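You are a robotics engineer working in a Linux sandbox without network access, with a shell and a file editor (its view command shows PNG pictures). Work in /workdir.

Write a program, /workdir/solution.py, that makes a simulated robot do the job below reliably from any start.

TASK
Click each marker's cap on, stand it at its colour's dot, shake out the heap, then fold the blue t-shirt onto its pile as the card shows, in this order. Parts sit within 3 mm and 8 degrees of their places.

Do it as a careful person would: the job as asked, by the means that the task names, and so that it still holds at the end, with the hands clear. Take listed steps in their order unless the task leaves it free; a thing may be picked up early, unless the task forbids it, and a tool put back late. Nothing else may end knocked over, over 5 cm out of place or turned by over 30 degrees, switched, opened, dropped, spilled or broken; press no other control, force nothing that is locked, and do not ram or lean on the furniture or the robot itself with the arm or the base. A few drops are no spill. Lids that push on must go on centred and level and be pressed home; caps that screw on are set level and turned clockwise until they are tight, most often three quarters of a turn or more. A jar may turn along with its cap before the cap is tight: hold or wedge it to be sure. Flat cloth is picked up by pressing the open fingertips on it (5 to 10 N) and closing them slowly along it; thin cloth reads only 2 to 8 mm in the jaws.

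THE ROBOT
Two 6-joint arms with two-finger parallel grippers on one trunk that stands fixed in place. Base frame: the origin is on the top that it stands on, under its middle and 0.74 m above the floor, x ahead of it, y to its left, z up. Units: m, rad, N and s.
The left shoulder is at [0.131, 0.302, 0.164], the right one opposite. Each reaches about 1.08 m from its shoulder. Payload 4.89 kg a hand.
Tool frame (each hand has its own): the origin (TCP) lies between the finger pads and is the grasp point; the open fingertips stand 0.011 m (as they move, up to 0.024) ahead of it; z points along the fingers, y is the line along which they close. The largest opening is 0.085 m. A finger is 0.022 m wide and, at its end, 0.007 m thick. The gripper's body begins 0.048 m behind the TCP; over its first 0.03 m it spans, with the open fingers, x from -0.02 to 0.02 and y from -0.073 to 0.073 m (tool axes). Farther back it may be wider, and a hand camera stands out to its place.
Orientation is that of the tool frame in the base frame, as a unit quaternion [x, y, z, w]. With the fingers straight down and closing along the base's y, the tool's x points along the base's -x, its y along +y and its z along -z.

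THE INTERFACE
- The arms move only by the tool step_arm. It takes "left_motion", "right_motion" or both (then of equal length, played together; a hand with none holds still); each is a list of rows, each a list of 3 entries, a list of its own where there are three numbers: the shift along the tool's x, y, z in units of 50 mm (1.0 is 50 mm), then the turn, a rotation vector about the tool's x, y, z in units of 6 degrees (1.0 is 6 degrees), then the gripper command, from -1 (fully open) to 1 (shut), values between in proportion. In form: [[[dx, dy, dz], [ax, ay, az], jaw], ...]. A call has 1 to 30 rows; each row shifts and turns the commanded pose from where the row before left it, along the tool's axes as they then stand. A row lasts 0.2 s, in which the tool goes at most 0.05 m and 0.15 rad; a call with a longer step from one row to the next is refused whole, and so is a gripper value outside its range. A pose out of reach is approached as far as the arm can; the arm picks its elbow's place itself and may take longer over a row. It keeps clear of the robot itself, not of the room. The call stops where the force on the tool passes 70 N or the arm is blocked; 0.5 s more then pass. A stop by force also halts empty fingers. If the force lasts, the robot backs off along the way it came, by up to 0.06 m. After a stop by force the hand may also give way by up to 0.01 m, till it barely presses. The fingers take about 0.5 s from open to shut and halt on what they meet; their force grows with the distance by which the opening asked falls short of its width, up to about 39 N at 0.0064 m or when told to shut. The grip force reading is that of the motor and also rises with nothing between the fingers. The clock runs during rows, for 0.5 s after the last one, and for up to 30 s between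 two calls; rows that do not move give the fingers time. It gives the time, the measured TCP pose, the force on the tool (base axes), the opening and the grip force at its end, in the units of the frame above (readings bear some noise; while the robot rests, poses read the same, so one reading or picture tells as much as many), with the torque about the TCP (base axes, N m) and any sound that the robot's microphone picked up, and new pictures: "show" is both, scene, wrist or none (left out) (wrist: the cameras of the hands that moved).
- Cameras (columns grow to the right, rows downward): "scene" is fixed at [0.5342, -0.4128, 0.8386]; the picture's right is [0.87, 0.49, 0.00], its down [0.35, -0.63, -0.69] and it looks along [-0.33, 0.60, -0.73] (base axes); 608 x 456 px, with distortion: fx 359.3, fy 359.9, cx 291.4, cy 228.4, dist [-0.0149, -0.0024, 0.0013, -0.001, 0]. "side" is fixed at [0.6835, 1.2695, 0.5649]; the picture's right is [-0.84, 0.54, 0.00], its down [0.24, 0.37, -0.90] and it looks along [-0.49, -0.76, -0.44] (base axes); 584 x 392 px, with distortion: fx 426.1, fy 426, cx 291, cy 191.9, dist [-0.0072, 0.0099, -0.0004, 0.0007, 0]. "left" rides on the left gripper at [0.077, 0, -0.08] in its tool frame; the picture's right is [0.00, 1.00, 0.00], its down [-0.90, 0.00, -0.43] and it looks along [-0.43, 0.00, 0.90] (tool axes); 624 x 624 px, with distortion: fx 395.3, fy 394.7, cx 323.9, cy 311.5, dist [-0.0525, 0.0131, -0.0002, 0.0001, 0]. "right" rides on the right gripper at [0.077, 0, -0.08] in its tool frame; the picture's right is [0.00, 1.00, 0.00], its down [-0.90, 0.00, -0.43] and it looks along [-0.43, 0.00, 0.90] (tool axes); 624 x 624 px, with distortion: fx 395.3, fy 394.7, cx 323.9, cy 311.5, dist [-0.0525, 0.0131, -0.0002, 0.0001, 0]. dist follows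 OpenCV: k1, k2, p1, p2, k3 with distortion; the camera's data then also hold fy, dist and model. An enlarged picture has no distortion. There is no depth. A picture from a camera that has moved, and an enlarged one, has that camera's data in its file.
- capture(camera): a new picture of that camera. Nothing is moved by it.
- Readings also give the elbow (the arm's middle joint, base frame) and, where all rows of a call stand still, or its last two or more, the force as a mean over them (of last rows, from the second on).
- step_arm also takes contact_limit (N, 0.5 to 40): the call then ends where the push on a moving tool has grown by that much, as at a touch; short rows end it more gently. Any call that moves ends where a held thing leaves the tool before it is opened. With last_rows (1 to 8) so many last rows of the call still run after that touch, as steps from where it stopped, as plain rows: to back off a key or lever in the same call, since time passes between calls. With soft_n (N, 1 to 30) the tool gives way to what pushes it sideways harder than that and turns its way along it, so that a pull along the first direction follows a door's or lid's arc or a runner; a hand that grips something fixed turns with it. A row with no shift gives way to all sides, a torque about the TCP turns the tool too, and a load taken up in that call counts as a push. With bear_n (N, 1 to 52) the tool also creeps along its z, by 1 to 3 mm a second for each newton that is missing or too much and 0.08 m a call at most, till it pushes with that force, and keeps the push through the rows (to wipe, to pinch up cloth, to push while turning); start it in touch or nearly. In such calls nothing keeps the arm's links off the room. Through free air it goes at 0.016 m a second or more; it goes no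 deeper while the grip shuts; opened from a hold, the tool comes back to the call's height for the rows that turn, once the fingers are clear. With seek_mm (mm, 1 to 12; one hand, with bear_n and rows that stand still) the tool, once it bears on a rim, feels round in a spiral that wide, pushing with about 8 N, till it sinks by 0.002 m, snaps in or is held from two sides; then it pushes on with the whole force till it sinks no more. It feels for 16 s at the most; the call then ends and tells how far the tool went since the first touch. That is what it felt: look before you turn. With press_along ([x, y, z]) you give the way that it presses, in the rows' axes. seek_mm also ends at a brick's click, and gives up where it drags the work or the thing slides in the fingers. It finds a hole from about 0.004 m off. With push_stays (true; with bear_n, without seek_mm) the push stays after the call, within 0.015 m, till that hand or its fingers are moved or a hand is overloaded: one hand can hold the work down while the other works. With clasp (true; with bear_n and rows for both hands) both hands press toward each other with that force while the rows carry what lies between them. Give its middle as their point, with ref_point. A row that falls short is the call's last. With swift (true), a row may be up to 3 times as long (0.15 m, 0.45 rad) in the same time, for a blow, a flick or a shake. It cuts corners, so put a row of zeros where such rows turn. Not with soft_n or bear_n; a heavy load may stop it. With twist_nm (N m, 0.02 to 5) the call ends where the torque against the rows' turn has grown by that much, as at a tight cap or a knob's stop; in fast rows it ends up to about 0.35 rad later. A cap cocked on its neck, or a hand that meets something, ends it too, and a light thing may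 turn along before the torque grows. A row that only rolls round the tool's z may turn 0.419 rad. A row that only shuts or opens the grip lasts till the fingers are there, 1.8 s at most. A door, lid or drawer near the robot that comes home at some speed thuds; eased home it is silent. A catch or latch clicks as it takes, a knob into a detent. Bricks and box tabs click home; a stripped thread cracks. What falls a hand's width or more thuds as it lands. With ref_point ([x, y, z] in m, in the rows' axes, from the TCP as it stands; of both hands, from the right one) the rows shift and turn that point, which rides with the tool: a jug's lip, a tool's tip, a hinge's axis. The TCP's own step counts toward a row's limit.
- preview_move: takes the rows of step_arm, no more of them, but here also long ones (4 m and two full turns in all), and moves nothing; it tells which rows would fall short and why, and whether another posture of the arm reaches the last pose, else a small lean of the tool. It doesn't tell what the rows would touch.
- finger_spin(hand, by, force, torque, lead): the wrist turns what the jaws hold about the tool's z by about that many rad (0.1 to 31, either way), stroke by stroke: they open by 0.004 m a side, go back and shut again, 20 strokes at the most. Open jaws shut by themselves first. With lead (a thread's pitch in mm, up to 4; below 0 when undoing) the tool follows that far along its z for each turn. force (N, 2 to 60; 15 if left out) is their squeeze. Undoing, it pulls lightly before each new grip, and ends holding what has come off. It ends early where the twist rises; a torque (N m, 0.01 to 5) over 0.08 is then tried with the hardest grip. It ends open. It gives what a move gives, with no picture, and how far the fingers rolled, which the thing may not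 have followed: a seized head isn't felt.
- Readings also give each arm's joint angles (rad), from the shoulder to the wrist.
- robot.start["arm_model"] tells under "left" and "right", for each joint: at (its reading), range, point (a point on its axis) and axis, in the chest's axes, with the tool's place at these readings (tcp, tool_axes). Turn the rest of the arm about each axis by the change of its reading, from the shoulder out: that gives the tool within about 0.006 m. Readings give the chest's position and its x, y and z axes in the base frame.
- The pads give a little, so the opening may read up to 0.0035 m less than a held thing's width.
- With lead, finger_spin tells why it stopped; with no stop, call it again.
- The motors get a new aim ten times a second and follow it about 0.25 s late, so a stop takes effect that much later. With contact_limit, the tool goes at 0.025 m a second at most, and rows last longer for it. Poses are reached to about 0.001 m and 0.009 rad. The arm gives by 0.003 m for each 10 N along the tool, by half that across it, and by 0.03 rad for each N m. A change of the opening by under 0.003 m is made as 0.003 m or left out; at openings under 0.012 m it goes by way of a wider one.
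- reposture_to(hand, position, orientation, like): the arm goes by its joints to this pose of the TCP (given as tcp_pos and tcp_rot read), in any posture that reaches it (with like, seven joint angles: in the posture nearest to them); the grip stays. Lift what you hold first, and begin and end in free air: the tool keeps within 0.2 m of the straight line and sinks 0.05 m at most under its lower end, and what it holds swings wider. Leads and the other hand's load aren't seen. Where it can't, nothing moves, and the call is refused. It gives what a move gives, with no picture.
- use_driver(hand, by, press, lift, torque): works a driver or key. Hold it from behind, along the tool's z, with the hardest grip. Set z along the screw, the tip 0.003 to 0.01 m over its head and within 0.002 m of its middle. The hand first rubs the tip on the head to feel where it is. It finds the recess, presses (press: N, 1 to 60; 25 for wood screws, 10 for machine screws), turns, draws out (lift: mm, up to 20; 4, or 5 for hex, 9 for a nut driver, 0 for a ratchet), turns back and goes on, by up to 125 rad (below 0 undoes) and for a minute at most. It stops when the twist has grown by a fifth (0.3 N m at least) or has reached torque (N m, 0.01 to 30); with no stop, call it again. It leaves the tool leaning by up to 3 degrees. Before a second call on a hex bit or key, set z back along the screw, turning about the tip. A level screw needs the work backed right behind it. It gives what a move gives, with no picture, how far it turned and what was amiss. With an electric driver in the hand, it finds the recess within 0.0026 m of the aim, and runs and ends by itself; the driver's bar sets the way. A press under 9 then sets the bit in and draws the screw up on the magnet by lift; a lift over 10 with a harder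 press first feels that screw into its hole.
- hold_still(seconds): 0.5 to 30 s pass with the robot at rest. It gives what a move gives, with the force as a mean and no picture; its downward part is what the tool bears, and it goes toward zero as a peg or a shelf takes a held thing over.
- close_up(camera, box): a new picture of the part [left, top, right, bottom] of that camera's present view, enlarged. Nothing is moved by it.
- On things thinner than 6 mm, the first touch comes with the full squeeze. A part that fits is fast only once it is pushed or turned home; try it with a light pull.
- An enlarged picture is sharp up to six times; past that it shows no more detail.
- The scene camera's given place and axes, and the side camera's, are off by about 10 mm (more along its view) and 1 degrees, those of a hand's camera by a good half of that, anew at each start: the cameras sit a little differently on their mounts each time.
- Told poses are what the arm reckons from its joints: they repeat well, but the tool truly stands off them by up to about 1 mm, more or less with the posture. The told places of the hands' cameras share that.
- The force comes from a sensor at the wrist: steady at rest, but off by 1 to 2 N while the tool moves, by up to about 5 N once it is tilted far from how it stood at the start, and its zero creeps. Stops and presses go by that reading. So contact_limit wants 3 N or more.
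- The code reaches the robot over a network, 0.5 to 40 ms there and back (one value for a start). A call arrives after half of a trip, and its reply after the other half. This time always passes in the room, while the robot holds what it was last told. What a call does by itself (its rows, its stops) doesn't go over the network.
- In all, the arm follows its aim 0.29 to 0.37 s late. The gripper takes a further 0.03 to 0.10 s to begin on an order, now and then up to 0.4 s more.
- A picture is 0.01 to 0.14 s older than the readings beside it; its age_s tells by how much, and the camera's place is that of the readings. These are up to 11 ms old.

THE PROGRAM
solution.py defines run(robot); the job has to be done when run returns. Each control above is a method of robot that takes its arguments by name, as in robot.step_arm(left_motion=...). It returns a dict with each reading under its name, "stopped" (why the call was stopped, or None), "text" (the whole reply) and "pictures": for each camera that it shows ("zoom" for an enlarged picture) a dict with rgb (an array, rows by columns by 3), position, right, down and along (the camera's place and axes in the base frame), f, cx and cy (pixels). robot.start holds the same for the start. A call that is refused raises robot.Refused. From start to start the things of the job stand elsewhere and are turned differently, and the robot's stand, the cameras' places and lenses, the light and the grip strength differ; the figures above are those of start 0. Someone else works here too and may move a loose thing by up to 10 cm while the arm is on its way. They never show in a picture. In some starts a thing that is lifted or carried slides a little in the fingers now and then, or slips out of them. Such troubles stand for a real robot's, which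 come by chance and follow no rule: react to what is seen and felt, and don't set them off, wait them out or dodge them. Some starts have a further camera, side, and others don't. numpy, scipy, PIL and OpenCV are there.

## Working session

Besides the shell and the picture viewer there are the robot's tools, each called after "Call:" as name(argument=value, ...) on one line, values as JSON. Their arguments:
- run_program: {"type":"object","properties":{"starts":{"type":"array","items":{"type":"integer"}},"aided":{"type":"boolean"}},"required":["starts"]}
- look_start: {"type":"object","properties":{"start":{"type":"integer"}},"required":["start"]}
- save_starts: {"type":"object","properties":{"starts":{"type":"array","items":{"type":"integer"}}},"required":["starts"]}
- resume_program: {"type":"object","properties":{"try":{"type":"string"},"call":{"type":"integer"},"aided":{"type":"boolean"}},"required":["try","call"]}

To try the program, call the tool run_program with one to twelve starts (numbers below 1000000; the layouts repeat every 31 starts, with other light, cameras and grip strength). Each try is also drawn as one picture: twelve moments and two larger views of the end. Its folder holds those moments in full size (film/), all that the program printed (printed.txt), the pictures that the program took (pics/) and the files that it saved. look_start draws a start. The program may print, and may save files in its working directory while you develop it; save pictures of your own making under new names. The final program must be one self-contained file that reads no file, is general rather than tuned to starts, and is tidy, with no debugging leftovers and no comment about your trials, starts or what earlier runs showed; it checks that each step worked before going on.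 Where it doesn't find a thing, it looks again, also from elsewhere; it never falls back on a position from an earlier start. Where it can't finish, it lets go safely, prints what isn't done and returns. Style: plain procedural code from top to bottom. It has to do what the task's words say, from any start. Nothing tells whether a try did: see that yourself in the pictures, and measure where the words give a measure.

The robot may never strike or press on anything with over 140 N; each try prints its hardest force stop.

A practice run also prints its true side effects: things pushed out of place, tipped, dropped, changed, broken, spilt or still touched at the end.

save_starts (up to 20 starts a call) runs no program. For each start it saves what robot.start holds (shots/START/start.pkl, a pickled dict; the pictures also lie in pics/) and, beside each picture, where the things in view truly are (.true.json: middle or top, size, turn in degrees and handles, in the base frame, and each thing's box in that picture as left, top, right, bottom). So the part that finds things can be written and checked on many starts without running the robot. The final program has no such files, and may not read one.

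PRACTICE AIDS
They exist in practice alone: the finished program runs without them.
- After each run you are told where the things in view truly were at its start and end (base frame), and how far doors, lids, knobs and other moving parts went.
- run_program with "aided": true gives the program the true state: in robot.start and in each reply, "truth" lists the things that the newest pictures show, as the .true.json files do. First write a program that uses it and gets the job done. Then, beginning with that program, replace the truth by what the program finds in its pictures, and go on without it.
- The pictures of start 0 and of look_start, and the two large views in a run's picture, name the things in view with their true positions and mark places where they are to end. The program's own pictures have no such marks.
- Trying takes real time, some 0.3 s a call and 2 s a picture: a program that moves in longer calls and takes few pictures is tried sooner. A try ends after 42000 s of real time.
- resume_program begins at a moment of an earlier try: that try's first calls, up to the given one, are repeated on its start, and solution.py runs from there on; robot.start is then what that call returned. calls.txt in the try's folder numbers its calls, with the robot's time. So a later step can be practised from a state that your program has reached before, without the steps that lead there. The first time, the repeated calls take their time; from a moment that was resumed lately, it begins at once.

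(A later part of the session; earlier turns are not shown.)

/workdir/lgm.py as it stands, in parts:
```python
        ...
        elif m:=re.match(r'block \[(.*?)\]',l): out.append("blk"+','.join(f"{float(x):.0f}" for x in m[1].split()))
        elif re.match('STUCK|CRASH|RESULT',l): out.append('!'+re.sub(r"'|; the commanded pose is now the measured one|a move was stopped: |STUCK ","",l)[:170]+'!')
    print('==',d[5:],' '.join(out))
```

```bash
cd /workdir && for d in runs/073*; do echo "== $d"; grep -E "^STUCK|^RESULT|CRASH|^open|^check|^heights|^on pile|^length|^collar" $d/log.txt | sed -e 's/; the commanded pose is now the measured one//' -e "s/'//g" | cut -c1-190; done
```

```text
== runs/073_start0
length 0.4420000000000003 span 0.4793727606623836
open [0.158 0.272 1.532] [0.347 0.34  1.815] 0.00 print 9.0 | 1 88 1.00 | -1 130 0.65
open [0.343 0.345 1.79 ] [0.347 0.34  1.815] 0.76 print 0.0 | 1 314 0.71 | -1 251 0.73
length 0.5980000000000004 span 0.5904765617008291
open [-0.083  0.521  0.072] [0.347 0.34  1.815] 0.00 print 9.0 | 1 13 0.48 | -1 3 0.97
length 0.5940000000000004 span 0.595513652108927
STUCK the shirt isnt folded [fold_shirt] 696.6
RESULT [] False 714.6
== runs/073_start10
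STUCK the fingers met something on their way down [click_cap, pick] 60.0
length 0.4620000000000003 span 0.4798603389296099
open [0.163 0.327 1.589] [0.349 0.38  1.85 ] 0.00 print 9.0 | 1 91 1.00 | -1 130 0.59
open [0.359 0.364 1.784] [0.349 0.38  1.85 ] 0.77 print 0.0 | 1 102 0.78 | -1 100 0.84
open [0.353 0.381 1.743] [0.349 0.38  1.85 ] 0.80 print 0.0 | 1 103 0.89 | -1 98 0.97
open [0.354 0.385 1.751] [0.349 0.38  1.85 ] 0.80 print 0.0 | 1 103 0.92 | -1 99 1.00
open [0.346 0.382 1.864] [0.349 0.38  1.85 ] 0.00 print 9.0 | 1 109 0.79 | -1 257 0.73
open [0.344 0.367 1.784] [0.349 0.38  1.85 ] 0.83 print 0.0 | 1 105 0.98 | -1 103 0.83
STUCK the shirt isnt folded [fold_shirt] 816.7
RESULT [] False 860.8
== runs/073_start12
STUCK there is no room to look [add_view, lookout] 63.7
length 0.4380000000000003 span 0.48042833620501063
open [0.228 0.304 1.608] [0.399 0.33  1.85 ] 0.00 print 9.0 | 1 91 1.00 | -1 133 0.63
open [0.379 0.305 1.768] [0.399 0.33  1.85 ] 0.95 print 0.0 | 1 100 1.00 | -1 101 1.00
check -1 [0.38  0.301 1.786] 0.91 0.99 -0.005 0.016
check 1 [0.382 0.298 1.808] 0.84 1.00 -0.002 0.015
collar (np.float64(0.470666745475233), np.float64(-0.01919782269357782)) 91.10170614719392 0.002378252468734562 (np.float64(0.47154373762506635), np.float64(-0.018528800661829756))
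heights 0.07500000000000005 0.08400000000000006 (np.int64(9), np.int64(0)) low 0.06800000000000005 collar 0.06682750000000004
on pile [-0.119  0.12  -0.116  0.121] [-0.01  -0.003]
RESULT [] True 841.6
== runs/073_start13
STUCK a cap or marker isnt in the fingers [click_cap, pick, check_hold] 64.1
length 0.4540000000000003 span 0.48902922155493267
open [0.148 0.275 1.591] [0.344 0.27  1.745] 0.00 print 9.0 | 1 91 0.92 | -1 58 0.67
open [0.359 0.265 1.711] [0.344 0.27  1.745] 0.98 print 0.0 | 1 99 0.63 | -1 96 0.95
check -1 [0.367 0.262 1.701] 0.66 0.82 -0.004 0.065
check 1 [0.37  0.261 1.711] 0.83 0.93 -0.002 0.035
collar (np.float64(0.4723097431117793), np.float64(-0.009766371081365811)) 97.06091177463531 0.0033014992483390558 (np.float64(0.4718668027313721), np.float64(-0.009592938251093613))
heights 0.07700000000000005 0.09000000000000007 (np.int64(19), np.int64(30)) low 0.06400000000000004 collar 0.0607091666666667
on pile [-0.115  0.117 -0.105  0.114] [-0.009  0.009]
RESULT [] True 818.8
== runs/073_start17
STUCK the shirt slipped out of the fingers [fold_shirt, shake_out, follow]
open [-0.001  0.344  5.869] [0.347 0.34  1.815] 0.00 print 0.0 | 1 139 0.59 | -1 335 0.52
length 0.5260000000000004 span 0.5077232170372371
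open [0.393 0.71  3.92 ] [0.347 0.34  1.815] 0.00 print 0.0 | 1 75 0.71 | -1 14 0.62
open [0.131 0.744 5.421] [0.347 0.34  1.815] 0.00 print 0.0 | 1 312 0.92 | -1 329 0.49
length 0.5220000000000004 span 0.5176623132407051
STUCK the shirt isnt folded [fold_shirt] 786.8
RESULT [] False 810.7
== runs/073_start22
STUCK a cap or marker is no longer where it was [click_cap, move_into_the_open, pick] 177.9
STUCK the shirt slipped out of the fingers [fold_shirt, shake_out, follow]
STUCK the arms have no room for a move with the shirt [put_shirt_down, plan, plan] 587.5
STUCK the shirt isnt found [fold_shirt, next_step, any_hold, find_heap]
STUCK the shirt isnt found [fold_shirt, next_step, any_hold, find_heap]
STUCK the shirt isnt found [fold_shirt, next_step, any_hold, find_heap]
STUCK the shirt isnt found [fold_shirt, next_step, any_hold, find_heap]
STUCK the shirt isnt found [fold_shirt, next_step, any_hold, find_heap]
STUCK the shirt isnt found [fold_shirt, next_step, any_hold, find_heap]
STUCK the shirt isnt folded [fold_shirt] 796.1
RESULT [] False 836.6
== runs/073_start25
STUCK an arm fell short of its goal [click_cap, move_into_the_open, pick, go, play] 282.1
STUCK an arm fell short of its goal [step_aside, travel, play] 283.1
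length 0.39400000000000024 span 0.46427814378303994
open [-0.067  0.504  0.2  ] [0.344 0.27  1.745] 0.00 print 9.0 | 1 113 0.57 | -1 125 0.43
length 0.5980000000000004 span 0.5596786663788744
open [-0.112  0.447  0.346] [0.344 0.27  1.745] 0.00 print 0.0 | 1 312 0.54 | -1 185 0.60
length 0.4860000000000003 span 0.4670716144268325
open [0.45  0.74  3.859] [0.344 0.27  1.745] 0.00 print 0.0 | 1 183 0.63 | -1 220 0.76
length 0.4500000000000003 span 0.45598235090281064
STUCK the shirt isnt folded [fold_shirt] 863.3
RESULT [] False 882.0
== runs/073_start27
STUCK a cap or marker isnt in the fingers [click_cap, pick, check_hold] 58.0
length 0.4580000000000003 span 0.4688303919438762
open [0.163 0.325 1.597] [0.349 0.38  1.85 ] 0.00 print 9.0 | 1 91 0.84 | -1 130 0.59
open [0.345 0.37  1.798] [0.349 0.38  1.85 ] 0.80 print 0.0 | 1 102 0.90 | -1 102 0.94
open [0.345 0.37  1.797] [0.349 0.38  1.85 ] 0.83 print 0.0 | 1 102 0.90 | -1 102 0.94
open [0.344 0.37  1.795] [0.349 0.38  1.85 ] 0.87 print 0.0 | 1 102 0.90 | -1 102 0.94
check -1 [0.344 0.369 1.762] 0.66 0.91 -0.005 0.022
check 1 [0.342 0.364 1.76 ] 0.76 0.97 -0.001 0.016
collar (np.float64(0.46292542567799344), np.float64(-0.03056232167716194)) 95.10170614719392 0.0024342955031539794 (np.float64(0.4636987538304411), np.float64(-0.03298183943363567))
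heights 0.07400000000000005 0.10200000000000008 (np.int64(0), np.int64(13)) low 0.054000000000000034 collar 0.06908500000000005
heights 0.07500000000000005 0.08400000000000006 (np.int64(106), np.int64(73)) low 0.05700000000000004 collar 0.0705833333333334
on pile [-0.109  0.151 -0.097  0.141] [-0.048  0.036]
STUCK the shirts front and collar dont show as they should [fold_shirt, fold, check_pile]
STUCK the shirt isnt folded [fold_shirt] 881.5
RESULT [] False 921.2
== runs/073_start29
length 0.4500000000000003 span 0.4962817096492471
open [0.179 0.252 1.668] [0.345 0.31  1.78 ] 0.00 print 9.0 | 1 96 1.00 | -1 231 0.46
open [0.315 0.282 1.685] [0.345 0.31  1.78 ] 0.89 print 0.0 | 1 96 0.98 | -1 97 0.88
check -1 [0.316 0.28  1.676] 0.75 0.95 -0.003 0.021
check 1 [0.321 0.277 1.697] 0.79 1.00 -0.002 0.013
collar (np.float64(0.4702986942689362), np.float64(0.025543983889772214)) 87.46880066394807 0.001806368626099047 (np.float64(0.46853821237875076), np.float64(0.02564413157218571))
heights 0.07300000000000005 0.11200000000000009 (np.int64(14), np.int64(158)) low 0.05200000000000003 collar 0.05703666666666671
heights 0.07200000000000005 0.12000000000000009 (np.int64(198), np.int64(54)) low 0.05200000000000003 collar 0.058755833333333375
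heights 0.07300000000000005 0.10800000000000008 (np.int64(0), np.int64(66)) low 0.05200000000000003 collar 0.05611000000000004
on pile [-0.16   0.121 -0.102  0.117] False
STUCK the shirts front and collar dont show as they should [fold_shirt, fold, check_pile]
STUCK the shirt isnt folded [fold_shirt] 821.4
RESULT [] False 838.8
== runs/073_start3
STUCK a cap or marker is no longer where it was [click_cap, move_into_the_open, pick] 175.2
STUCK a cap or marker is no longer where it was [click_cap, move_into_the_open, pick] 309.5
length 0.4540000000000003 span 0.47958610843430766
open [0.228 0.29  1.629] [0.399 0.33  1.85 ] 0.00 print 9.0 | 1 94 1.00 | -1 132 0.62
open [0.351 0.294 1.727] [0.399 0.33  1.85 ] 0.92 print 0.0 | 1 98 1.00 | -1 101 0.97
check -1 [0.349 0.296 1.713] 0.88 0.96 -0.003 0.019
check 1 [0.35  0.293 1.725] 0.73 0.95 -0.005 0.022
collar (np.float64(0.479), np.float64(0.005000000000000081)) 92.97102195024492 0.0022052573040127754 (np.float64(0.4787111548296168), np.float64(0.005402234403762746))
heights 0.07900000000000006 0.11000000000000008 (np.int64(197), np.int64(13)) low 0.07000000000000005 collar 0.07742000000000006
heights 0.07900000000000006 0.09900000000000007 (np.int64(189), np.int64(132)) low 0.07000000000000005 collar 0.07559916666666672
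heights 0.07900000000000006 0.11000000000000008 (np.int64(197), np.int64(15)) low 0.07100000000000005 collar 0.06635166666666671
on pile [-0.13   0.109 -0.115  0.107] [ 0.011 -0.008]
STUCK the shirt doesnt lie neatly on the pile [fold_shirt, fold, check_pile]
STUCK the shirt isnt folded [fold_shirt] 893.8
RESULT [] False 930.1
== runs/073_start30
STUCK a move was stopped: stopped in row 22 (right hand): the held thing left the tool [click_cap, move_into_the_open, lay_down, travel, play] 286.4
length 0.4540000000000003 span 0.4945300491315946
open [0.146 0.26  1.559] [0.347 0.35  1.815] 0.00 print 9.0 | 1 90 0.92 | -1 234 0.46
open [0.347 0.352 1.811] [0.347 0.35  1.815] 0.91 print 0.0 | 1 103 0.87 | -1 103 0.97
check -1 [0.351 0.349 1.825] 0.79 0.96 -0.011 0.021
check 1 [0.354 0.347 1.862] 0.90 0.97 -0.002 0.017
collar (np.float64(0.475511407046165), np.float64(0.013991471578267422)) 91.02303016185759 0.001963138015672147 (np.float64(0.4734776938091811), np.float64(0.013346540879088624))
heights 0.07300000000000005 0.09600000000000007 (np.int64(195), np.int64(158)) low 0.060969999999999955 collar 0.058408333333333375
heights 0.07300000000000005 0.09500000000000007 (np.int64(193), np.int64(159)) low 0.06100000000000004 collar 0.05937666666666671
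heights 0.07200000000000005 0.09500000000000007 (np.int64(195), np.int64(158)) low 0.06100000000000004 collar 0.05923000000000004
on pile [-0.122  0.123 -0.121  0.102] [-0.002 -0.011]
RESULT [] True 860.4
== runs/073_start4
STUCK a cap or marker is no longer where it was [click_cap, move_into_the_open, pick] 183.6
STUCK a cap or marker isnt in the fingers [click_cap, pick, check_hold] 253.5
length 0.4700000000000003 span 0.5227892378706548
open [0.181 0.327 1.622] [0.348 0.38  1.85 ] 0.00 print 9.0 | 1 94 0.83 | -1 134 0.59
open [0.338 0.361 1.775] [0.348 0.38  1.85 ] 0.93 print 0.0 | 1 99 0.92 | -1 101 0.95
check -1 [0.336 0.362 1.711] 0.67 0.75 -0.009 0.029
STUCK a sides fold isnt straight [fold_shirt, fold, fold_side]
open [0.33  0.36  1.751] [0.348 0.38  1.85 ] 0.54 print 0.0 | 1 98 0.95 | -1 248 0.70
open [0.333 0.377 1.831] [0.348 0.38  1.85 ] 0.00 print 9.0 | 1 106 0.83 | -1 255 0.70
open [0.34  0.366 1.799] [0.348 0.38  1.85 ] 0.88 print 0.0 | 1 104 0.98 | -1 103 0.94
check -1 [0.342 0.363 1.74 ] 0.61 0.83 -0.005 0.029
check 1 [0.346 0.361 1.762] 0.84 0.96 -0.005 0.020
collar (np.float64(0.4686076751697854), np.float64(-0.03976623610054874)) 95.08092415332796 0.0023640286118831034 (np.float64(0.47044486214650305), np.float64(-0.043741056770556674))
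heights 0.07500000000000005 0.10400000000000008 (np.int64(130), np.int64(0)) low 0.06600000000000004 collar 0.0619916666666667
heights 0.07400000000000005 0.10600000000000008 (np.int64(131), np.int64(0)) low 0.06400000000000004 collar 0.06148000000000004
heights 0.07400000000000005 0.1240000000000001 (np.int64(194), np.int64(18)) low 0.06500000000000004 collar 0.061739166666666706
on pile [-0.116  0.124 -0.104  0.116] [-0.008  0.034]
STUCK the shirts front and collar dont show as they should [fold_shirt, fold, check_pile]
STUCK the shirt isnt folded [fold_shirt] 1049.4
RESULT [] False 1089.2
```

```bash
cd /workdir && ls && wc -l src/*.py && cat src/shirt.py
```

```text
all.py
aside.py
both.py
both2.py
cal.py
cal2.py
cal3.py
chk.py
dev.sh
dry.py
dry2.py
dry3.py
drym.py
ed.py
fake.py
feas.py
feas2.py
feas3.py
final.py
geo.py
lg.sh
lg2.py
lgm.py
meet.py
mk.sh
off.py
pics
pile.py
ptop.py
reach2.py
reach3.py
rep.py
runs
shots
solution.py
src
start0
stats.py
t1.py
t10.py
t11.py
t2.py
t20.py
t21.py
t22.py
t23.py
t24.py
t25.py
t26.py
t27.py
t3.py
t30.py
t31.py
t32.py
t33.py
t34.py
t35.py
t36.py
t4.py
t40.py
t41.py
t42.py
t5.py
t6.py
t7.py
t8.py
t9.py
tm.py
tmp
tools.py
top.py
trace.py
tsee.py
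vis.py
    17 src/b1.py
   155 src/base.py
    64 src/c1.py
   110 src/cam.py
   166 src/cloth.py
   149 src/cloth_v1.py
   123 src/cloth_v2.py
   146 src/cloth_v3.py
   148 src/cloth_v4.py
   156 src/cloth_v5.py
   156 src/cloth_v6.py
   182 src/dbg.py
    33 src/e1.py
    24 src/e2.py
    51 src/e3.py
    37 src/e4.py
    31 src/e5.py
    45 src/e6.py
    89 src/e7.py
    51 src/e8.py
    64 src/e9.py
    71 src/f1.py
    34 src/f2.py
    34 src/f3.py
   151 src/fold.py
   159 src/fold_v1.py
    88 src/g1.py
    91 src/g2.py
    55 src/g3.py
    14 src/g4.py
    52 src/g5.py
    84 src/g6.py
    65 src/g7.py
   117 src/h1.py
   182 src/kin.py
    67 src/kin_old.py
   125 src/kin_v1.py
   166 src/kin_v2.py
    13 src/m1.py
    35 src/main.py
   484 src/markers.py
   296 src/markers_v1.py
   460 src/markers_v2.py
   102 src/rods.py
    96 src/rods_v1.py
    96 src/rods_v2.py
   138 src/see.py
   396 src/shirt.py
   284 src/shirt_v1.py
   302 src/shirt_v2.py
   328 src/shirt_v3.py
    20 src/x1.py
    18 src/x2.py
    52 src/x3.py
    48 src/x4.py
   134 src/x5.py
    17 src/y1.py
    17 src/y2.py
    39 src/y3.py
    92 src/z1.py
    52 src/z2.py
    35 src/z3.py
  7106 total


HALF_WIDTH, NECK, GRIP_LINE = 0.101, 0.476, 0.412
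PILE, PILE_HALF = vec(0.35, 0.081, 0.05), np.array([0.122, 0.1075])


def inspect(z=0.003):
    """The shirt on the table, seen by both hands' cameras; None if it isn't there."""
    approach({"left": lookout("left", vec(0.31, 0.53, 0) + S["shift"], 0.62, (270, 300, 240, 330), rest()), "right": (*rest(), OPEN)})
    views = [glance("left")]
    approach({"left": ASIDE, "right": lookout("right", vec(0.31, 0.38, 0) + S["shift"], 0.48, (100, 120, 80, 140), ASIDE)})
    views.append(glance("right"))
    keep(S.get("tag", "table"), views)  #D
    return cloth_map(views, z)


def pile_view(z, distance, heading, tilt):
    middle = at(PILE + S["shift"] + S["pile moved"], z)
    approach({"left": ASIDE, "right": lookout("right", middle, distance, heading + np.array([0, 20, -20, 40]), ASIDE, (tilt, tilt + 10, tilt + 25))})
    return glance("right", False)


def inspect_pile(z):
    """The pile, and what lies on it, from straight above."""
    views = [pile_view(PILE[2], 0.40, 120, 15)]
    keep("pile" if z > 0.05 else "bare", views)  #D
    m = cloth_map(views, z, (-np.inf, boxes()[0, 1, 1] + 0.03))
    if m is None:
        raise Stuck("the pile isn't found")
    return m


def find_pile():
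    """The pile's middle, the way in which its collars point and where its print lies."""
    m = inspect_pile(0.047)
    (x, y), _, angle = cv2.minAreaRect((m["points"] * 1000).astype(np.float32))
    S["pile"], S["print"] = vec(x / 1000, y / 1000, (135 + (angle + 45) % 90) * DEG), find_print(m)
    S["pile moved"] = at(S["pile"] - PILE - S["shift"], 0)
    print("pile", S["pile moved"], S["pile"][2] / DEG, _, in_shirt(S["pile"], S["print"]))  #D


def pile_top():
    """A grid of points on the top of the pile, in rows from its folds to its collars."""
    views = [pile_view(0.06, 0.33, heading, tilt) for heading, tilt in [(105, 25), (135, 8), (180, 25)]]
    keep("stereo", views)  #D
    grid = on_shirt(S["pile"], *np.mgrid[-0.10:0.10:0.001, -0.08:0.08:0.001])
    return grid + relief(views, grid)[..., None] * Z


def ways(lie):
    """The directions up the shirt and to its right."""
    return flat(lie[2]), flat(lie[2] - math.pi / 2)


def on_table(spot):
    return np.minimum(spot, at(S["table"][1] - 0.012, 0))


def edge_at(m, point, way, depth=0.007):
    """The spot so deep inside the shirt's outline on a line through the point, on the side to which the way leads."""
    points = at(point, 0) + np.arange(-0.06, 0.06, 0.001)[:, None] * way
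    inside = np.flatnonzero(read(m, "outside", points) < 0)
    return points[inside.max(initial=0)] - depth * way


def corner_at(m, point, way, within):
    """The point of the shirt near this one that lies farthest along a way."""
    near = m["points"][np.linalg.norm(m["points"] - point[:2], axis=1) < within]
    if not len(near):
        raise Stuck("the shirt's corner isn't where it should be")
    return at(near[(near @ way[:2]).argmax()], 0)


def end_hold(m, end):
    """A spot just inside this end of the shirt, and the way out from it."""
    out = unit(end - at(m["points"][np.linalg.norm(m["points"] - end[:2], axis=1) < 0.035].mean(0), 0) + 1e-4 * X)
    return on_table(end - 0.008 * out), out


def hem_hold(m, lie, side):
    up, out = ways(lie)[0], side * ways(lie)[1]
    return on_table(edge_at(m, corner_at(m, on_shirt(lie, 0, 0.17 * side), out - up, 0.1) + 0.016 * up, out))


def cuff_hold(m, lie, side, u):
    """A spot on the cuff, so far up the shirt, and the way out from it."""
    out = on_shirt((0, 0, lie[2]), -0.575, 0.818 * side)
    return on_table(edge_at(m, on_shirt(lie, u, side * (0.21 + 0.7 * (u - 0.268))), out)), out


def clear_of_shoulder(spots):
    """The shift along the table that brings these spots out from under the left shoulder."""
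    return max(0.0, *(0.3 - spot[0] for spot in spots)) * X + 0.05 * Z


def hanging_length():
    """How far the shirt hangs down from the left hand."""
    top = tip_of("left")
    approach({"right": lookout("right", at(top, 0.3), 0.5, (90, 75, 105), None, (80, 70, 60))})
    v = glance("right")
    keep("hang", [v])  #D
    heights, across = np.arange(top[2] - 0.15, 0.03, -0.004), unit(np.cross(top - v["place"], Z))
    grid = at(top, 0) + heights[:, None, None] * Z + np.arange(-0.16, 0.16, 0.004)[:, None] * across
    labels, count = ndimage.label(ndimage.binary_opening(is_blue(warp(v, grid)) & (warp(v, grid, v["hidden"]) == 0), iterations=2))
    if not count:
        raise Stuck("the shirt doesn't hang from the hand")
    return top[2] - heights[(labels == 1 + np.bincount(labels.ravel())[1:].argmax()).any(1)].min()


def over_the_edge(span, z):
    edge, y = S["table"][1, 0], max(0.24, 0.26 + S["shift"][1])
    return {"right": vec(edge + 0.04, y, z), "left": vec(edge + 0.02, y + span, z)}


def shake_out(spot, out):
    """Shakes the shirt from this spot, takes its lowest corner with the right hand, shakes it between both and draws it onto the table."""
    edge, dy = S["table"][1, 0], max(S["shift"][1], 0)
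    tail, way = vec(edge - 0.125, 0.30 + dy, 0), flat(110 * DEG)
    free = spot + (clear_of_shoulder([spot]) if spot[1] < 0.65 else 0.05 * Z)
    approach({"right": (*rest(), OPEN)})
    follow(pinch({"left": [spot, free, at(free, 0.3), at((free + tail) / 2 + 0.07 * X, 0.6), at(tail + 0.07 * way, 0.66)]}, {"left": out}, 0.03))
    S["lifted"] = True
    shake(["left"], 0.10, 3)
    length = hanging_length()
    drawn = min(0.40, length - 0.05)
    follow(plan({"left": [at(tail, length + 0.02), at(tail + 0.10 * way, length - 0.06), at(tail + drawn * way, length + 0.07 - drawn)]}))
    approach({"right": lookout("right", tail + 0.08 * way, 0.35, (90, 110, 70))})
    views = [glance("right")]
    keep("tail", views)  #D
    m = cloth_map(views, 0.005)
    if m is None:
        raise Stuck("the shirt's lower end isn't seen")
    spot, out = end_hold(m, corner_at(m, vec(1.35, tail[1], 0), -way, 1))
    slack = over_the_edge(length - 0.05, 0.37)
    pinch({"right": [spot, at(spot, 0.22), slack["right"]]}, {"right": out})
    follow(plan({h: [at(tip_of(h), max(0.22, tip_of(h)[2] + 0.05)), slack[h]] for h in HANDS}))
    follow(plan({"right": [slack["right"]], "left": [slack["left"] + 0.2 * Y]}), step=0.005, contact_limit=3)
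    span = np.linalg.norm(tip_of("left") - tip_of("right")) - 0.012
    print("length", length, "span", span)  #D
    follow(plan({h: [p] for h, p in over_the_edge(span, 0.37).items()}))
    shake(HANDS, 0.09, 2)
    end = vec(edge - 0.18 + 0.27 * dy, 0.29 + 0.8 * dy, 0)
    rights = [over_the_edge(span, 0.14)["right"], at(end + 0.10 * X, 0.07), at(end, 0.012)]
    follow(plan({"right": rights, "left": [r + span * flat(angle * DEG) for r, angle in zip(rights, (93, 113, 134 + 45 * dy))]}))
    release(0.03, HANDS)


def best_lie():
    """Where the spread shirt fits best between the board, the left arm's foot and the table's edges."""
    edge = outline([1, -1])[0]

    def space(lie):
        points = on_shirt(lie, *edge.T)
        (x, y), near = S["table"][1] - points[:, :2].max(0), points[:, 1].min() - boxes()[0, 1, 1]
        foot = np.hypot(points[:, 0] - ARM_BASE[0], points[:, 1] + ARM_BASE[1]).min() - 0.075
        return min(foot, (x + 0.035) / 2, (y + 0.07) / 3, near - 0.005, 0.015) - 0.01 * lie[1]

    return max((vec(S["table"][1, 0] - 0.008 - 0.17 * math.sin(angle * DEG), y, angle * DEG) for angle in range(92, 108, 2) for y in np.arange(0.24, 0.42, 0.01)), key=space)


def spread(m, lie, side):
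    """Lifts the shirt by the hem corner and the sleeve of this side, shakes it and draws it flat over the table's front edge.
    Taken by its outer side, the shirt is turned over."""
    goal = best_lie()
    up, out = ways(goal)
    (cuff, off_cuff), hem = cuff_hold(m, lie, side, 0.345), hem_hold(m, lie, side)
    front, end = over_the_edge(0, 0.37)["right"], on_shirt(goal, 0.014, -0.16)
    stops = [(front, flat(93 * DEG), 90, 0), (at(front, 0.14), flat(95 * DEG), 90, 0), (at(end + 0.33 * out, 0.10), up, 60, 0),
             (at(end + 0.2 * out, 0.06), up, 25, 0), (at(end + 0.06 * out, 0.035), up, 8, 0.008), (at(end, 0.007), up, 0, 0.015)]
    tracks, turn = {}, (goal[2] - lie[2]) / DEG
    for hand, spot, far, turned in [("right", hem, 0, turn), ("left", cuff, 1, turn + 70 * (side > 0))]:
        points = [np.r_[p + far * ((0.365 - eased) * along + (0.075 + eased) * (math.sin(slope * DEG) * Z - math.cos(slope * DEG) * out)), turned * min(1, (k + 1) / 3)]
                  for k, (p, along, slope, eased) in enumerate(stops)]
        free = spot + clear_of_shoulder([(hem + cuff) / 2])
        tracks[hand] = [spot, free, at(free + 0.03 * X, 0.22)] + stroked(points, -0.03 * out)
    legs = pinch(tracks, {"right": side * ways(lie)[1], "left": off_cuff})
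    follow(legs[:3])
    shake(HANDS, 0.09, 2)
    lay(legs[3:], 0.048)


def smooth(m, lie):
    """Draws hem corners and shoulders that lie short of their places outward, which takes the pleats out."""
    up, right = ways(lie)
    for side in (1, -1):
        hem, seam, shoulder = np.maximum(read(m, "outside", on_shirt(lie, [0, 0.03, 0.455], np.array([0.14, 0.17, 0.115]) * side)), 0)
        shifts = {"right": seam * side * right - hem * up, "left": 1.1 * shoulder * up}
        ends = {"right": on_table(on_shirt(lie, 0.022, 0.01 + 0.128 * side)), "left": on_table(on_shirt(lie, 0.425, 0.115 * side))}
        if max(hem, seam, shoulder) > 0.008:
            slide({h: (ends[h] - shifts[h], shifts[h], side * right) for h in HANDS})


def find_heap():
    """A spot by which to lift the shirt from the shelf beside the table, and the way out from it."""
    looks = [(vec(x, 0.95, -0.04) + S["shift"], heading) for x, heading in [(0.02, 200), (0.2, 160), (-0.1, 240)]]
    for _ in range(5):
        target, heading = looks.pop(0)
        approach({"left": lookout("left", target, 0.38, (heading, heading + 30, heading - 30), rest()), "right": (*rest(), OPEN)})
        views = [glance("left")]
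        keep("heap", views)  #D
        m = cloth_map(views, -0.03, (S["table"][1, 1], np.inf))
        if m and np.linalg.norm(m["points"].mean(0) - target[:2]) < 0.06:
            out = flat(S["dice"].uniform(188, 197) * DEG)
            return at(edge_at(m, at(m["points"].mean(0), 0) + 0.09 * out, out, 0.008), -0.04), out
        looks.insert(0 if m else len(looks), (at(m["points"].mean(0), -0.04) if m else target, heading))
    raise Stuck("the shirt isn't found")


def any_hold(m):
    """A spot by which to lift the shirt, and the way out from it: an end that lies on the table, else its top on the pile, else the heap's edge."""
    points = m["points"] if m else np.zeros((0, 2))
    clear = np.linalg.norm(points - ARM_BASE[:2] * [1, -1], axis=1) > 0.24
    free = points[clear & (points[:, 1] > boxes()[0, 1, 1] + 0.035) & (points < S["table"][1] - 0.01).all(1)]
    if len(free) * CELL ** 2 > 0.003:
        return end_hold(m, at(free[(free @ flat(S["dice"].normal(295, 25) * DEG)[:2]).argmax()], 0))
    if S.get("lifted"):
        top = pile_top().reshape(-1, 3)
        if np.percentile(top[:, 2], 85) > PILE[2] + 0.008:
            return at(S["dice"].choice(top[top[:, 2] > PILE[2] + 0.008]), PILE[2] + 0.005), Y
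    return find_heap()


def fold_side(m, lie, side):
    """Folds this side of the shirt, with its sleeve, onto the back; the inner side comes first. Gives the new map and lie."""
    up, out = ways(lie)[0], side * ways(lie)[1]
    (cuff, off_cuff), tracks = cuff_hold(m, lie, side, 0.33), {}
    for hand, spot, turn, pull, stroke in [("right", hem_hold(m, lie, side), 0, -0.004, -out), ("left", cuff, 70 * side, 0.008, off_cuff - 2 * (off_cuff @ out) * out)]:
        flap = side * in_shirt(lie, spot)[1] - HALF_WIDTH
        arc = [np.r_[spot - across * flap * out + pull * up + (0.007 * across + high * flap) * Z, turn * across / 2] for across, high in [(1, 0.85), (2, 0)]]
        tracks[hand] = [spot] + stroked(arc, 0.03 * stroke)
    legs = pinch(tracks, {"right": out, "left": off_cuff})
    if not attempt(lay, legs, 0.025):
        release(0.03, HANDS)
    S["tag"] = "one" if side < 0 else "strip"  #D
    m = inspect(0.005)
    if m is None:
        raise Stuck("the shirt isn't on the table")
    lie, misses = refine(m, lie, np.clip(outline([1, -1])[0], [-1, -HALF_WIDTH], [1, HALF_WIDTH if side > 0 else 1]))
    print("check", side, lie, f"{agreement(misses, 0.008):.2f} {agreement(misses, 0.015):.2f} {np.nanmin(misses):.3f} {np.nanmax(misses):.3f}")  #D
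    if agreement(misses, 0.015) < 0.8 or np.nanmin(misses) < -0.02:
        raise Stuck("a side's fold isn't straight")
    return m, lie


def look_at_collar(lie):
    """Where the middle of the strip is at the level of its neck, as seen by the hands that hold up its hem."""
    views = sorted((glance(h, False) for h in HANDS), key=lambda v: abs(in_shirt(lie, v["place"])[1]))
    keep("dragged", views)  #D
    m = cloth_map(views, 0.005, (boxes()[0, 1, 1] + 0.005, np.inf))
    seen, miss = find_collar(m, lie) if m else (lie, 1)
    print("collar", in_shirt(lie, on_shirt(seen, NECK, 0)), seen[2] / DEG, miss, TRUTH[0] and in_shirt(lie, TRUTH[0]["neck"]))  #D
    if miss > 0.004:
        raise Stuck("the collar isn't seen")
    lie = np.r_[on_shirt((*on_shirt(seen, NECK, 0)[:2], lie[2]), -NECK, 0)[:2], lie[2]]
    sides = [in_shirt(lie, edge_at(m, on_shirt(lie, 0.425, s * HALF_WIDTH), s * ways(lie)[1], 0))[1] for s in (-1, 1)]
    print("sides", sides)  #D
    return on_shirt(lie, NECK, np.mean(sides) * (abs(np.ptp(sides) / 2 - HALF_WIDTH) < 0.012))


def fold_hem(m, lie):
    """Draws the strip by its hem corners till its upper half lies across the pile, where both hands reach it, and folds the hem up to the collar.
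    It halts on the way to look at the collar against the table. Gives the shirt's lie."""
    (up, out), pile, sides = ways(lie), S["pile"], {"right": -1, "left": 1}
    closing = {h: unit(s * out - up) for h, s in sides.items()}
    spots = {h: corner_at(m, on_shirt(lie, 0, s * HALF_WIDTH), closing[h], 0.06) - 0.012 * closing[h] for h, s in sides.items()}
    skew, across = (spots["left"] - spots["right"]) @ up / 2, {h: in_shirt(lie, spot)[1] for h, spot in spots.items()}

    def lie_at(neck, angle):
        return np.r_[(neck - NECK * flat(angle))[:2], angle]

    def tracks(now, turned, steps):
        return {h: [np.r_[on_shirt(now, u + s * skew * math.cos(2 * yaw * DEG), across[h], z), turned - s * (yaw - steps[0][2])] for u, z, yaw in steps]
                for h, s in sides.items()}

    halt, top = lie_at(on_shirt(pile, 0, 0.235), pile[2] - 88 * DEG), [(0.14, 0.205, 18), (0.27, 0.235, 45)]
    first = tracks(halt, (halt[2] - lie[2]) / DEG, [(0.35, 0.115, 0), (0.035, 0.12, 0), *top, (0.27, 0.075, 90), (0.27, 0.15, 90), (0.27, 0.075, 90)])
    follow(pinch({h: [spot, at(spot - 0.02 * up, 0.07)] + first[h] for h, spot in spots.items()}, closing, 0.03, 4)[:5], 0.035)
    neck, hem = look_at_collar(halt), on_shirt(halt, 0.035, 0)
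    way, reach = unit(neck - hem), np.linalg.norm(neck - hem) + 0.013
    drawn = lie_at(neck - way * (in_shirt(pile, neck)[1] - 0.073) / (way @ ways(pile)[1]), math.atan2(way[1], way[0]))
    if abs(in_shirt(pile, on_shirt(drawn, NECK, 0))[0]) > 0.035:
        raise Stuck("the shirt would miss the pile")
    back = tracks(halt, 0, [*top[::-1], (0.035, 0.12, 0)])
    over = tracks(drawn, (drawn[2] - halt[2]) / DEG, [top[1], *top, (0.37, 0.15, 80), (GRIP_LINE + 0.015, 0.075, 90)])
    farther = np.r_[on_shirt(drawn, NECK - reach, 0) - hem, 0]
    lay(plan({h: stroked(back[h][1:] + [back[h][-1] + farther] + over[h][1:], 0.016 * (ways(drawn)[0] + s * ways(drawn)[1])) for h, s in sides.items()}), 0.03)
    inspect_pile(0.062)  #D
    print("neck off", TRUTH[0] and np.array(in_shirt(drawn, TRUTH[0]["neck"])) - [NECK, 0], drawn[2] / DEG, reach, skew, across)  #D
    return drawn


def turn_onto_pile(lie):
    """Lifts the folded shirt by hem and shoulders together, turns it and lays it face up on the pile, its collar over the others."""
    up, pile, tracks = ways(lie)[0], S["pile"], {}
    turn, end = (pile[2] - math.pi - lie[2]) / DEG, 0.066
    for hand, w in (("left", 0.078), ("right", -0.078)):
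        spot = on_shirt(lie, GRIP_LINE + 0.039, -w, PILE[2] + 0.002)
        turning = np.r_[on_shirt(pile, -0.07, -0.05, 0.30) + w * flat(lie[2] + (90 + turn / 2) * DEG), turn / 2]
        laying = [np.r_[on_shirt(pile, u, w, PILE[2] + z), turn] for u, z in [(-0.133, 0.24), (-0.133, 0.188), (-0.075, 0.16), (0.005, 0.098), (end, 0.021)]]
        tracks[hand] = [spot, at(spot - 0.11 * up, 0.17), at(spot - 0.16 * up, 0.29), turning] + stroked(laying, 0.068 * ways(pile)[0] - 0.008 * Z)
    FILM.update(HANDS)  #D
    legs = pinch(tracks, {h: up for h in HANDS}, 0.078, 8)
    follow(legs[:4], 0.035)
    truth("hang")  #D
    lay(legs[4:], 0.025)
    FILM.clear()  #D


def pat_down(spot):
    """Presses a bulge on the pile flat."""
    hover, down = plan({"right": [spot + 0.05 * Z, at(spot, PILE[2] + 0.006)]}, {"right": ways(S["pile"])[0]})
    approach({"right": (*hover[0]["right"], 0.025)})
    press(down[-1], 0.025, 8)
    release(0.025, ["right"])


def check_pile(bulge):
    """Pats bulges down, and makes sure that the shirt covers the pile squarely and smoothly, with its print and collar on top."""
    inspect_pile(0.062)  #D
    for pats in (2, 1, 0):
        top = pile_top()
        heights, level = top[..., 2], np.median(top[..., 2])
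        print("heights", level, heights.max(), np.unravel_index(heights.argmax(), heights.shape), "low", np.percentile(heights[:-25], 3), "collar", heights[-20:, 50:-50].mean())  #D
        if heights.max() - level < 0.014 or not pats:
            break
        pat_down(top[heights == heights.max()][0])
    m = inspect_pile(0.062)
    shown, beyond = find_print(m), (np.abs(in_shirt(S["pile"], m["points"])).max(1) - PILE_HALF).max()
    u, w = in_shirt(S["pile"], m["points"])  #D
    print("on pile", np.array([u.min(), u.max(), w.min(), w.max()]), shown is not None and shown - S["print"])  #D
    oblique()  #D
    if shown is None or np.abs(shown - S["print"]).max() > 0.028 or heights[-20:, 50:-50].mean() > level:
        raise Stuck("the shirt's front and collar don't show as they should")
    if beyond > 0.018 or np.percentile(heights[:-25], 3) < PILE[2] or heights.max() - level > bulge:
        raise Stuck("the shirt doesn't lie neatly on the pile")


def put_shirt_down():
    """Drapes a shirt that is still in hand on the free part of the table."""
    hand, *others = [h for h in HANDS if S["jaw"][h] == 1 and opening(h) > LAYER / 2 and tip_of(h)[2] > 0.02] or [None]
    release(0.03, [h for h in HANDS if h != hand])
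    if hand:
        middle = vec(S["table"][1, 0] - 0.15, 0.34 + max(S["shift"][1], 0), 0)
        attempt(approach, {"right": (*rest(), OPEN)} if hand == "left" else {"left": ASIDE})
        end = middle + (0.3 if hand == "left" else 0.03) * flat(105 * DEG)
        follow(plan({hand: [at(tip_of(hand), max(tip_of(hand)[2], 0.3)), at(middle, 0.58), at((middle + end) / 2, 0.25), at(end, 0.06)]}))


def next_step(m, done):
    """What the shirt needs next, from how it lies and from the steps that were done last, and what that step has to know."""
    if m:
        edge, out = outline([1, -1])
        lie, misses = match(m, edge, out)
        lying = ~np.isnan(misses) & (on_shirt(lie, *edge.T)[:, :2] < S["table"][1] + 0.015).all(1)
        flatness = (np.abs(misses[lying]) < 0.01).sum() / max(lying.sum(), 100) * (find_print(m) is None and abs(lie[2] / DEG - 100) < 15)
        since = len(list(itertools.takewhile((smooth, fold).__contains__, done[::-1])))
        print("open", lie, best_lie(), f"{flatness:.2f} print {9.0 * (find_print(m) is not None)}", *[f"| {s} {l[2] / DEG:.0f} {agreement(e, 0.008):.2f}" for s in (1, -1) for l, e in [match(m, *side_piece(s))]])  #D
        if since < 3 and flatness > 0.87 - 0.02 * since:
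            return fold, m, lie
        if since < 2 and flatness > 0.4 and misses[lying].max() < 0.07:
            return smooth, m, lie
        for side in (1, -1) * (list(itertools.takewhile(shake_out.__ne__, done[::-1])).count(spread) < 5):
            lie, misses = match(m, *side_piece(side))
            if agreement(misses, 0.008) > 0.675 - 0.075 * side and abs(lie[2] / DEG - 100) < 35:
                return spread, m, lie, side
    return shake_out, *any_hold(m)


def fold(m, lie):
    for side in (-1, 1):
        m, lie = fold_side(m, lie, side)
    find_pile()
    turn_onto_pile(fold_hem(m, lie))
    check_pile(0.03)


def fold_shirt():
    find_pile()
    done, began = [], S["last"]["time"]
    for look in range(80):
        try:
            step, *facts = next_step(look and inspect(), done)
            done.append(step)
            S["tag"] = {shake_out: "diag", spread: "flat", smooth: "flatter", fold: "x"}[step]  #D
            step(*facts)
            if step is fold:
                return
        except Stuck as e:
            import traceback  #D
            print("STUCK", e, [f.name for f in traceback.extract_tb(e.__traceback__)])  #D
            S["tag"] = "stuck"  #D
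            attempt(put_shirt_down)
            attempt(release, 0.04, HANDS)
        if S["last"]["time"] > began + 280:
            break
    raise Stuck("the shirt isn't folded")
```

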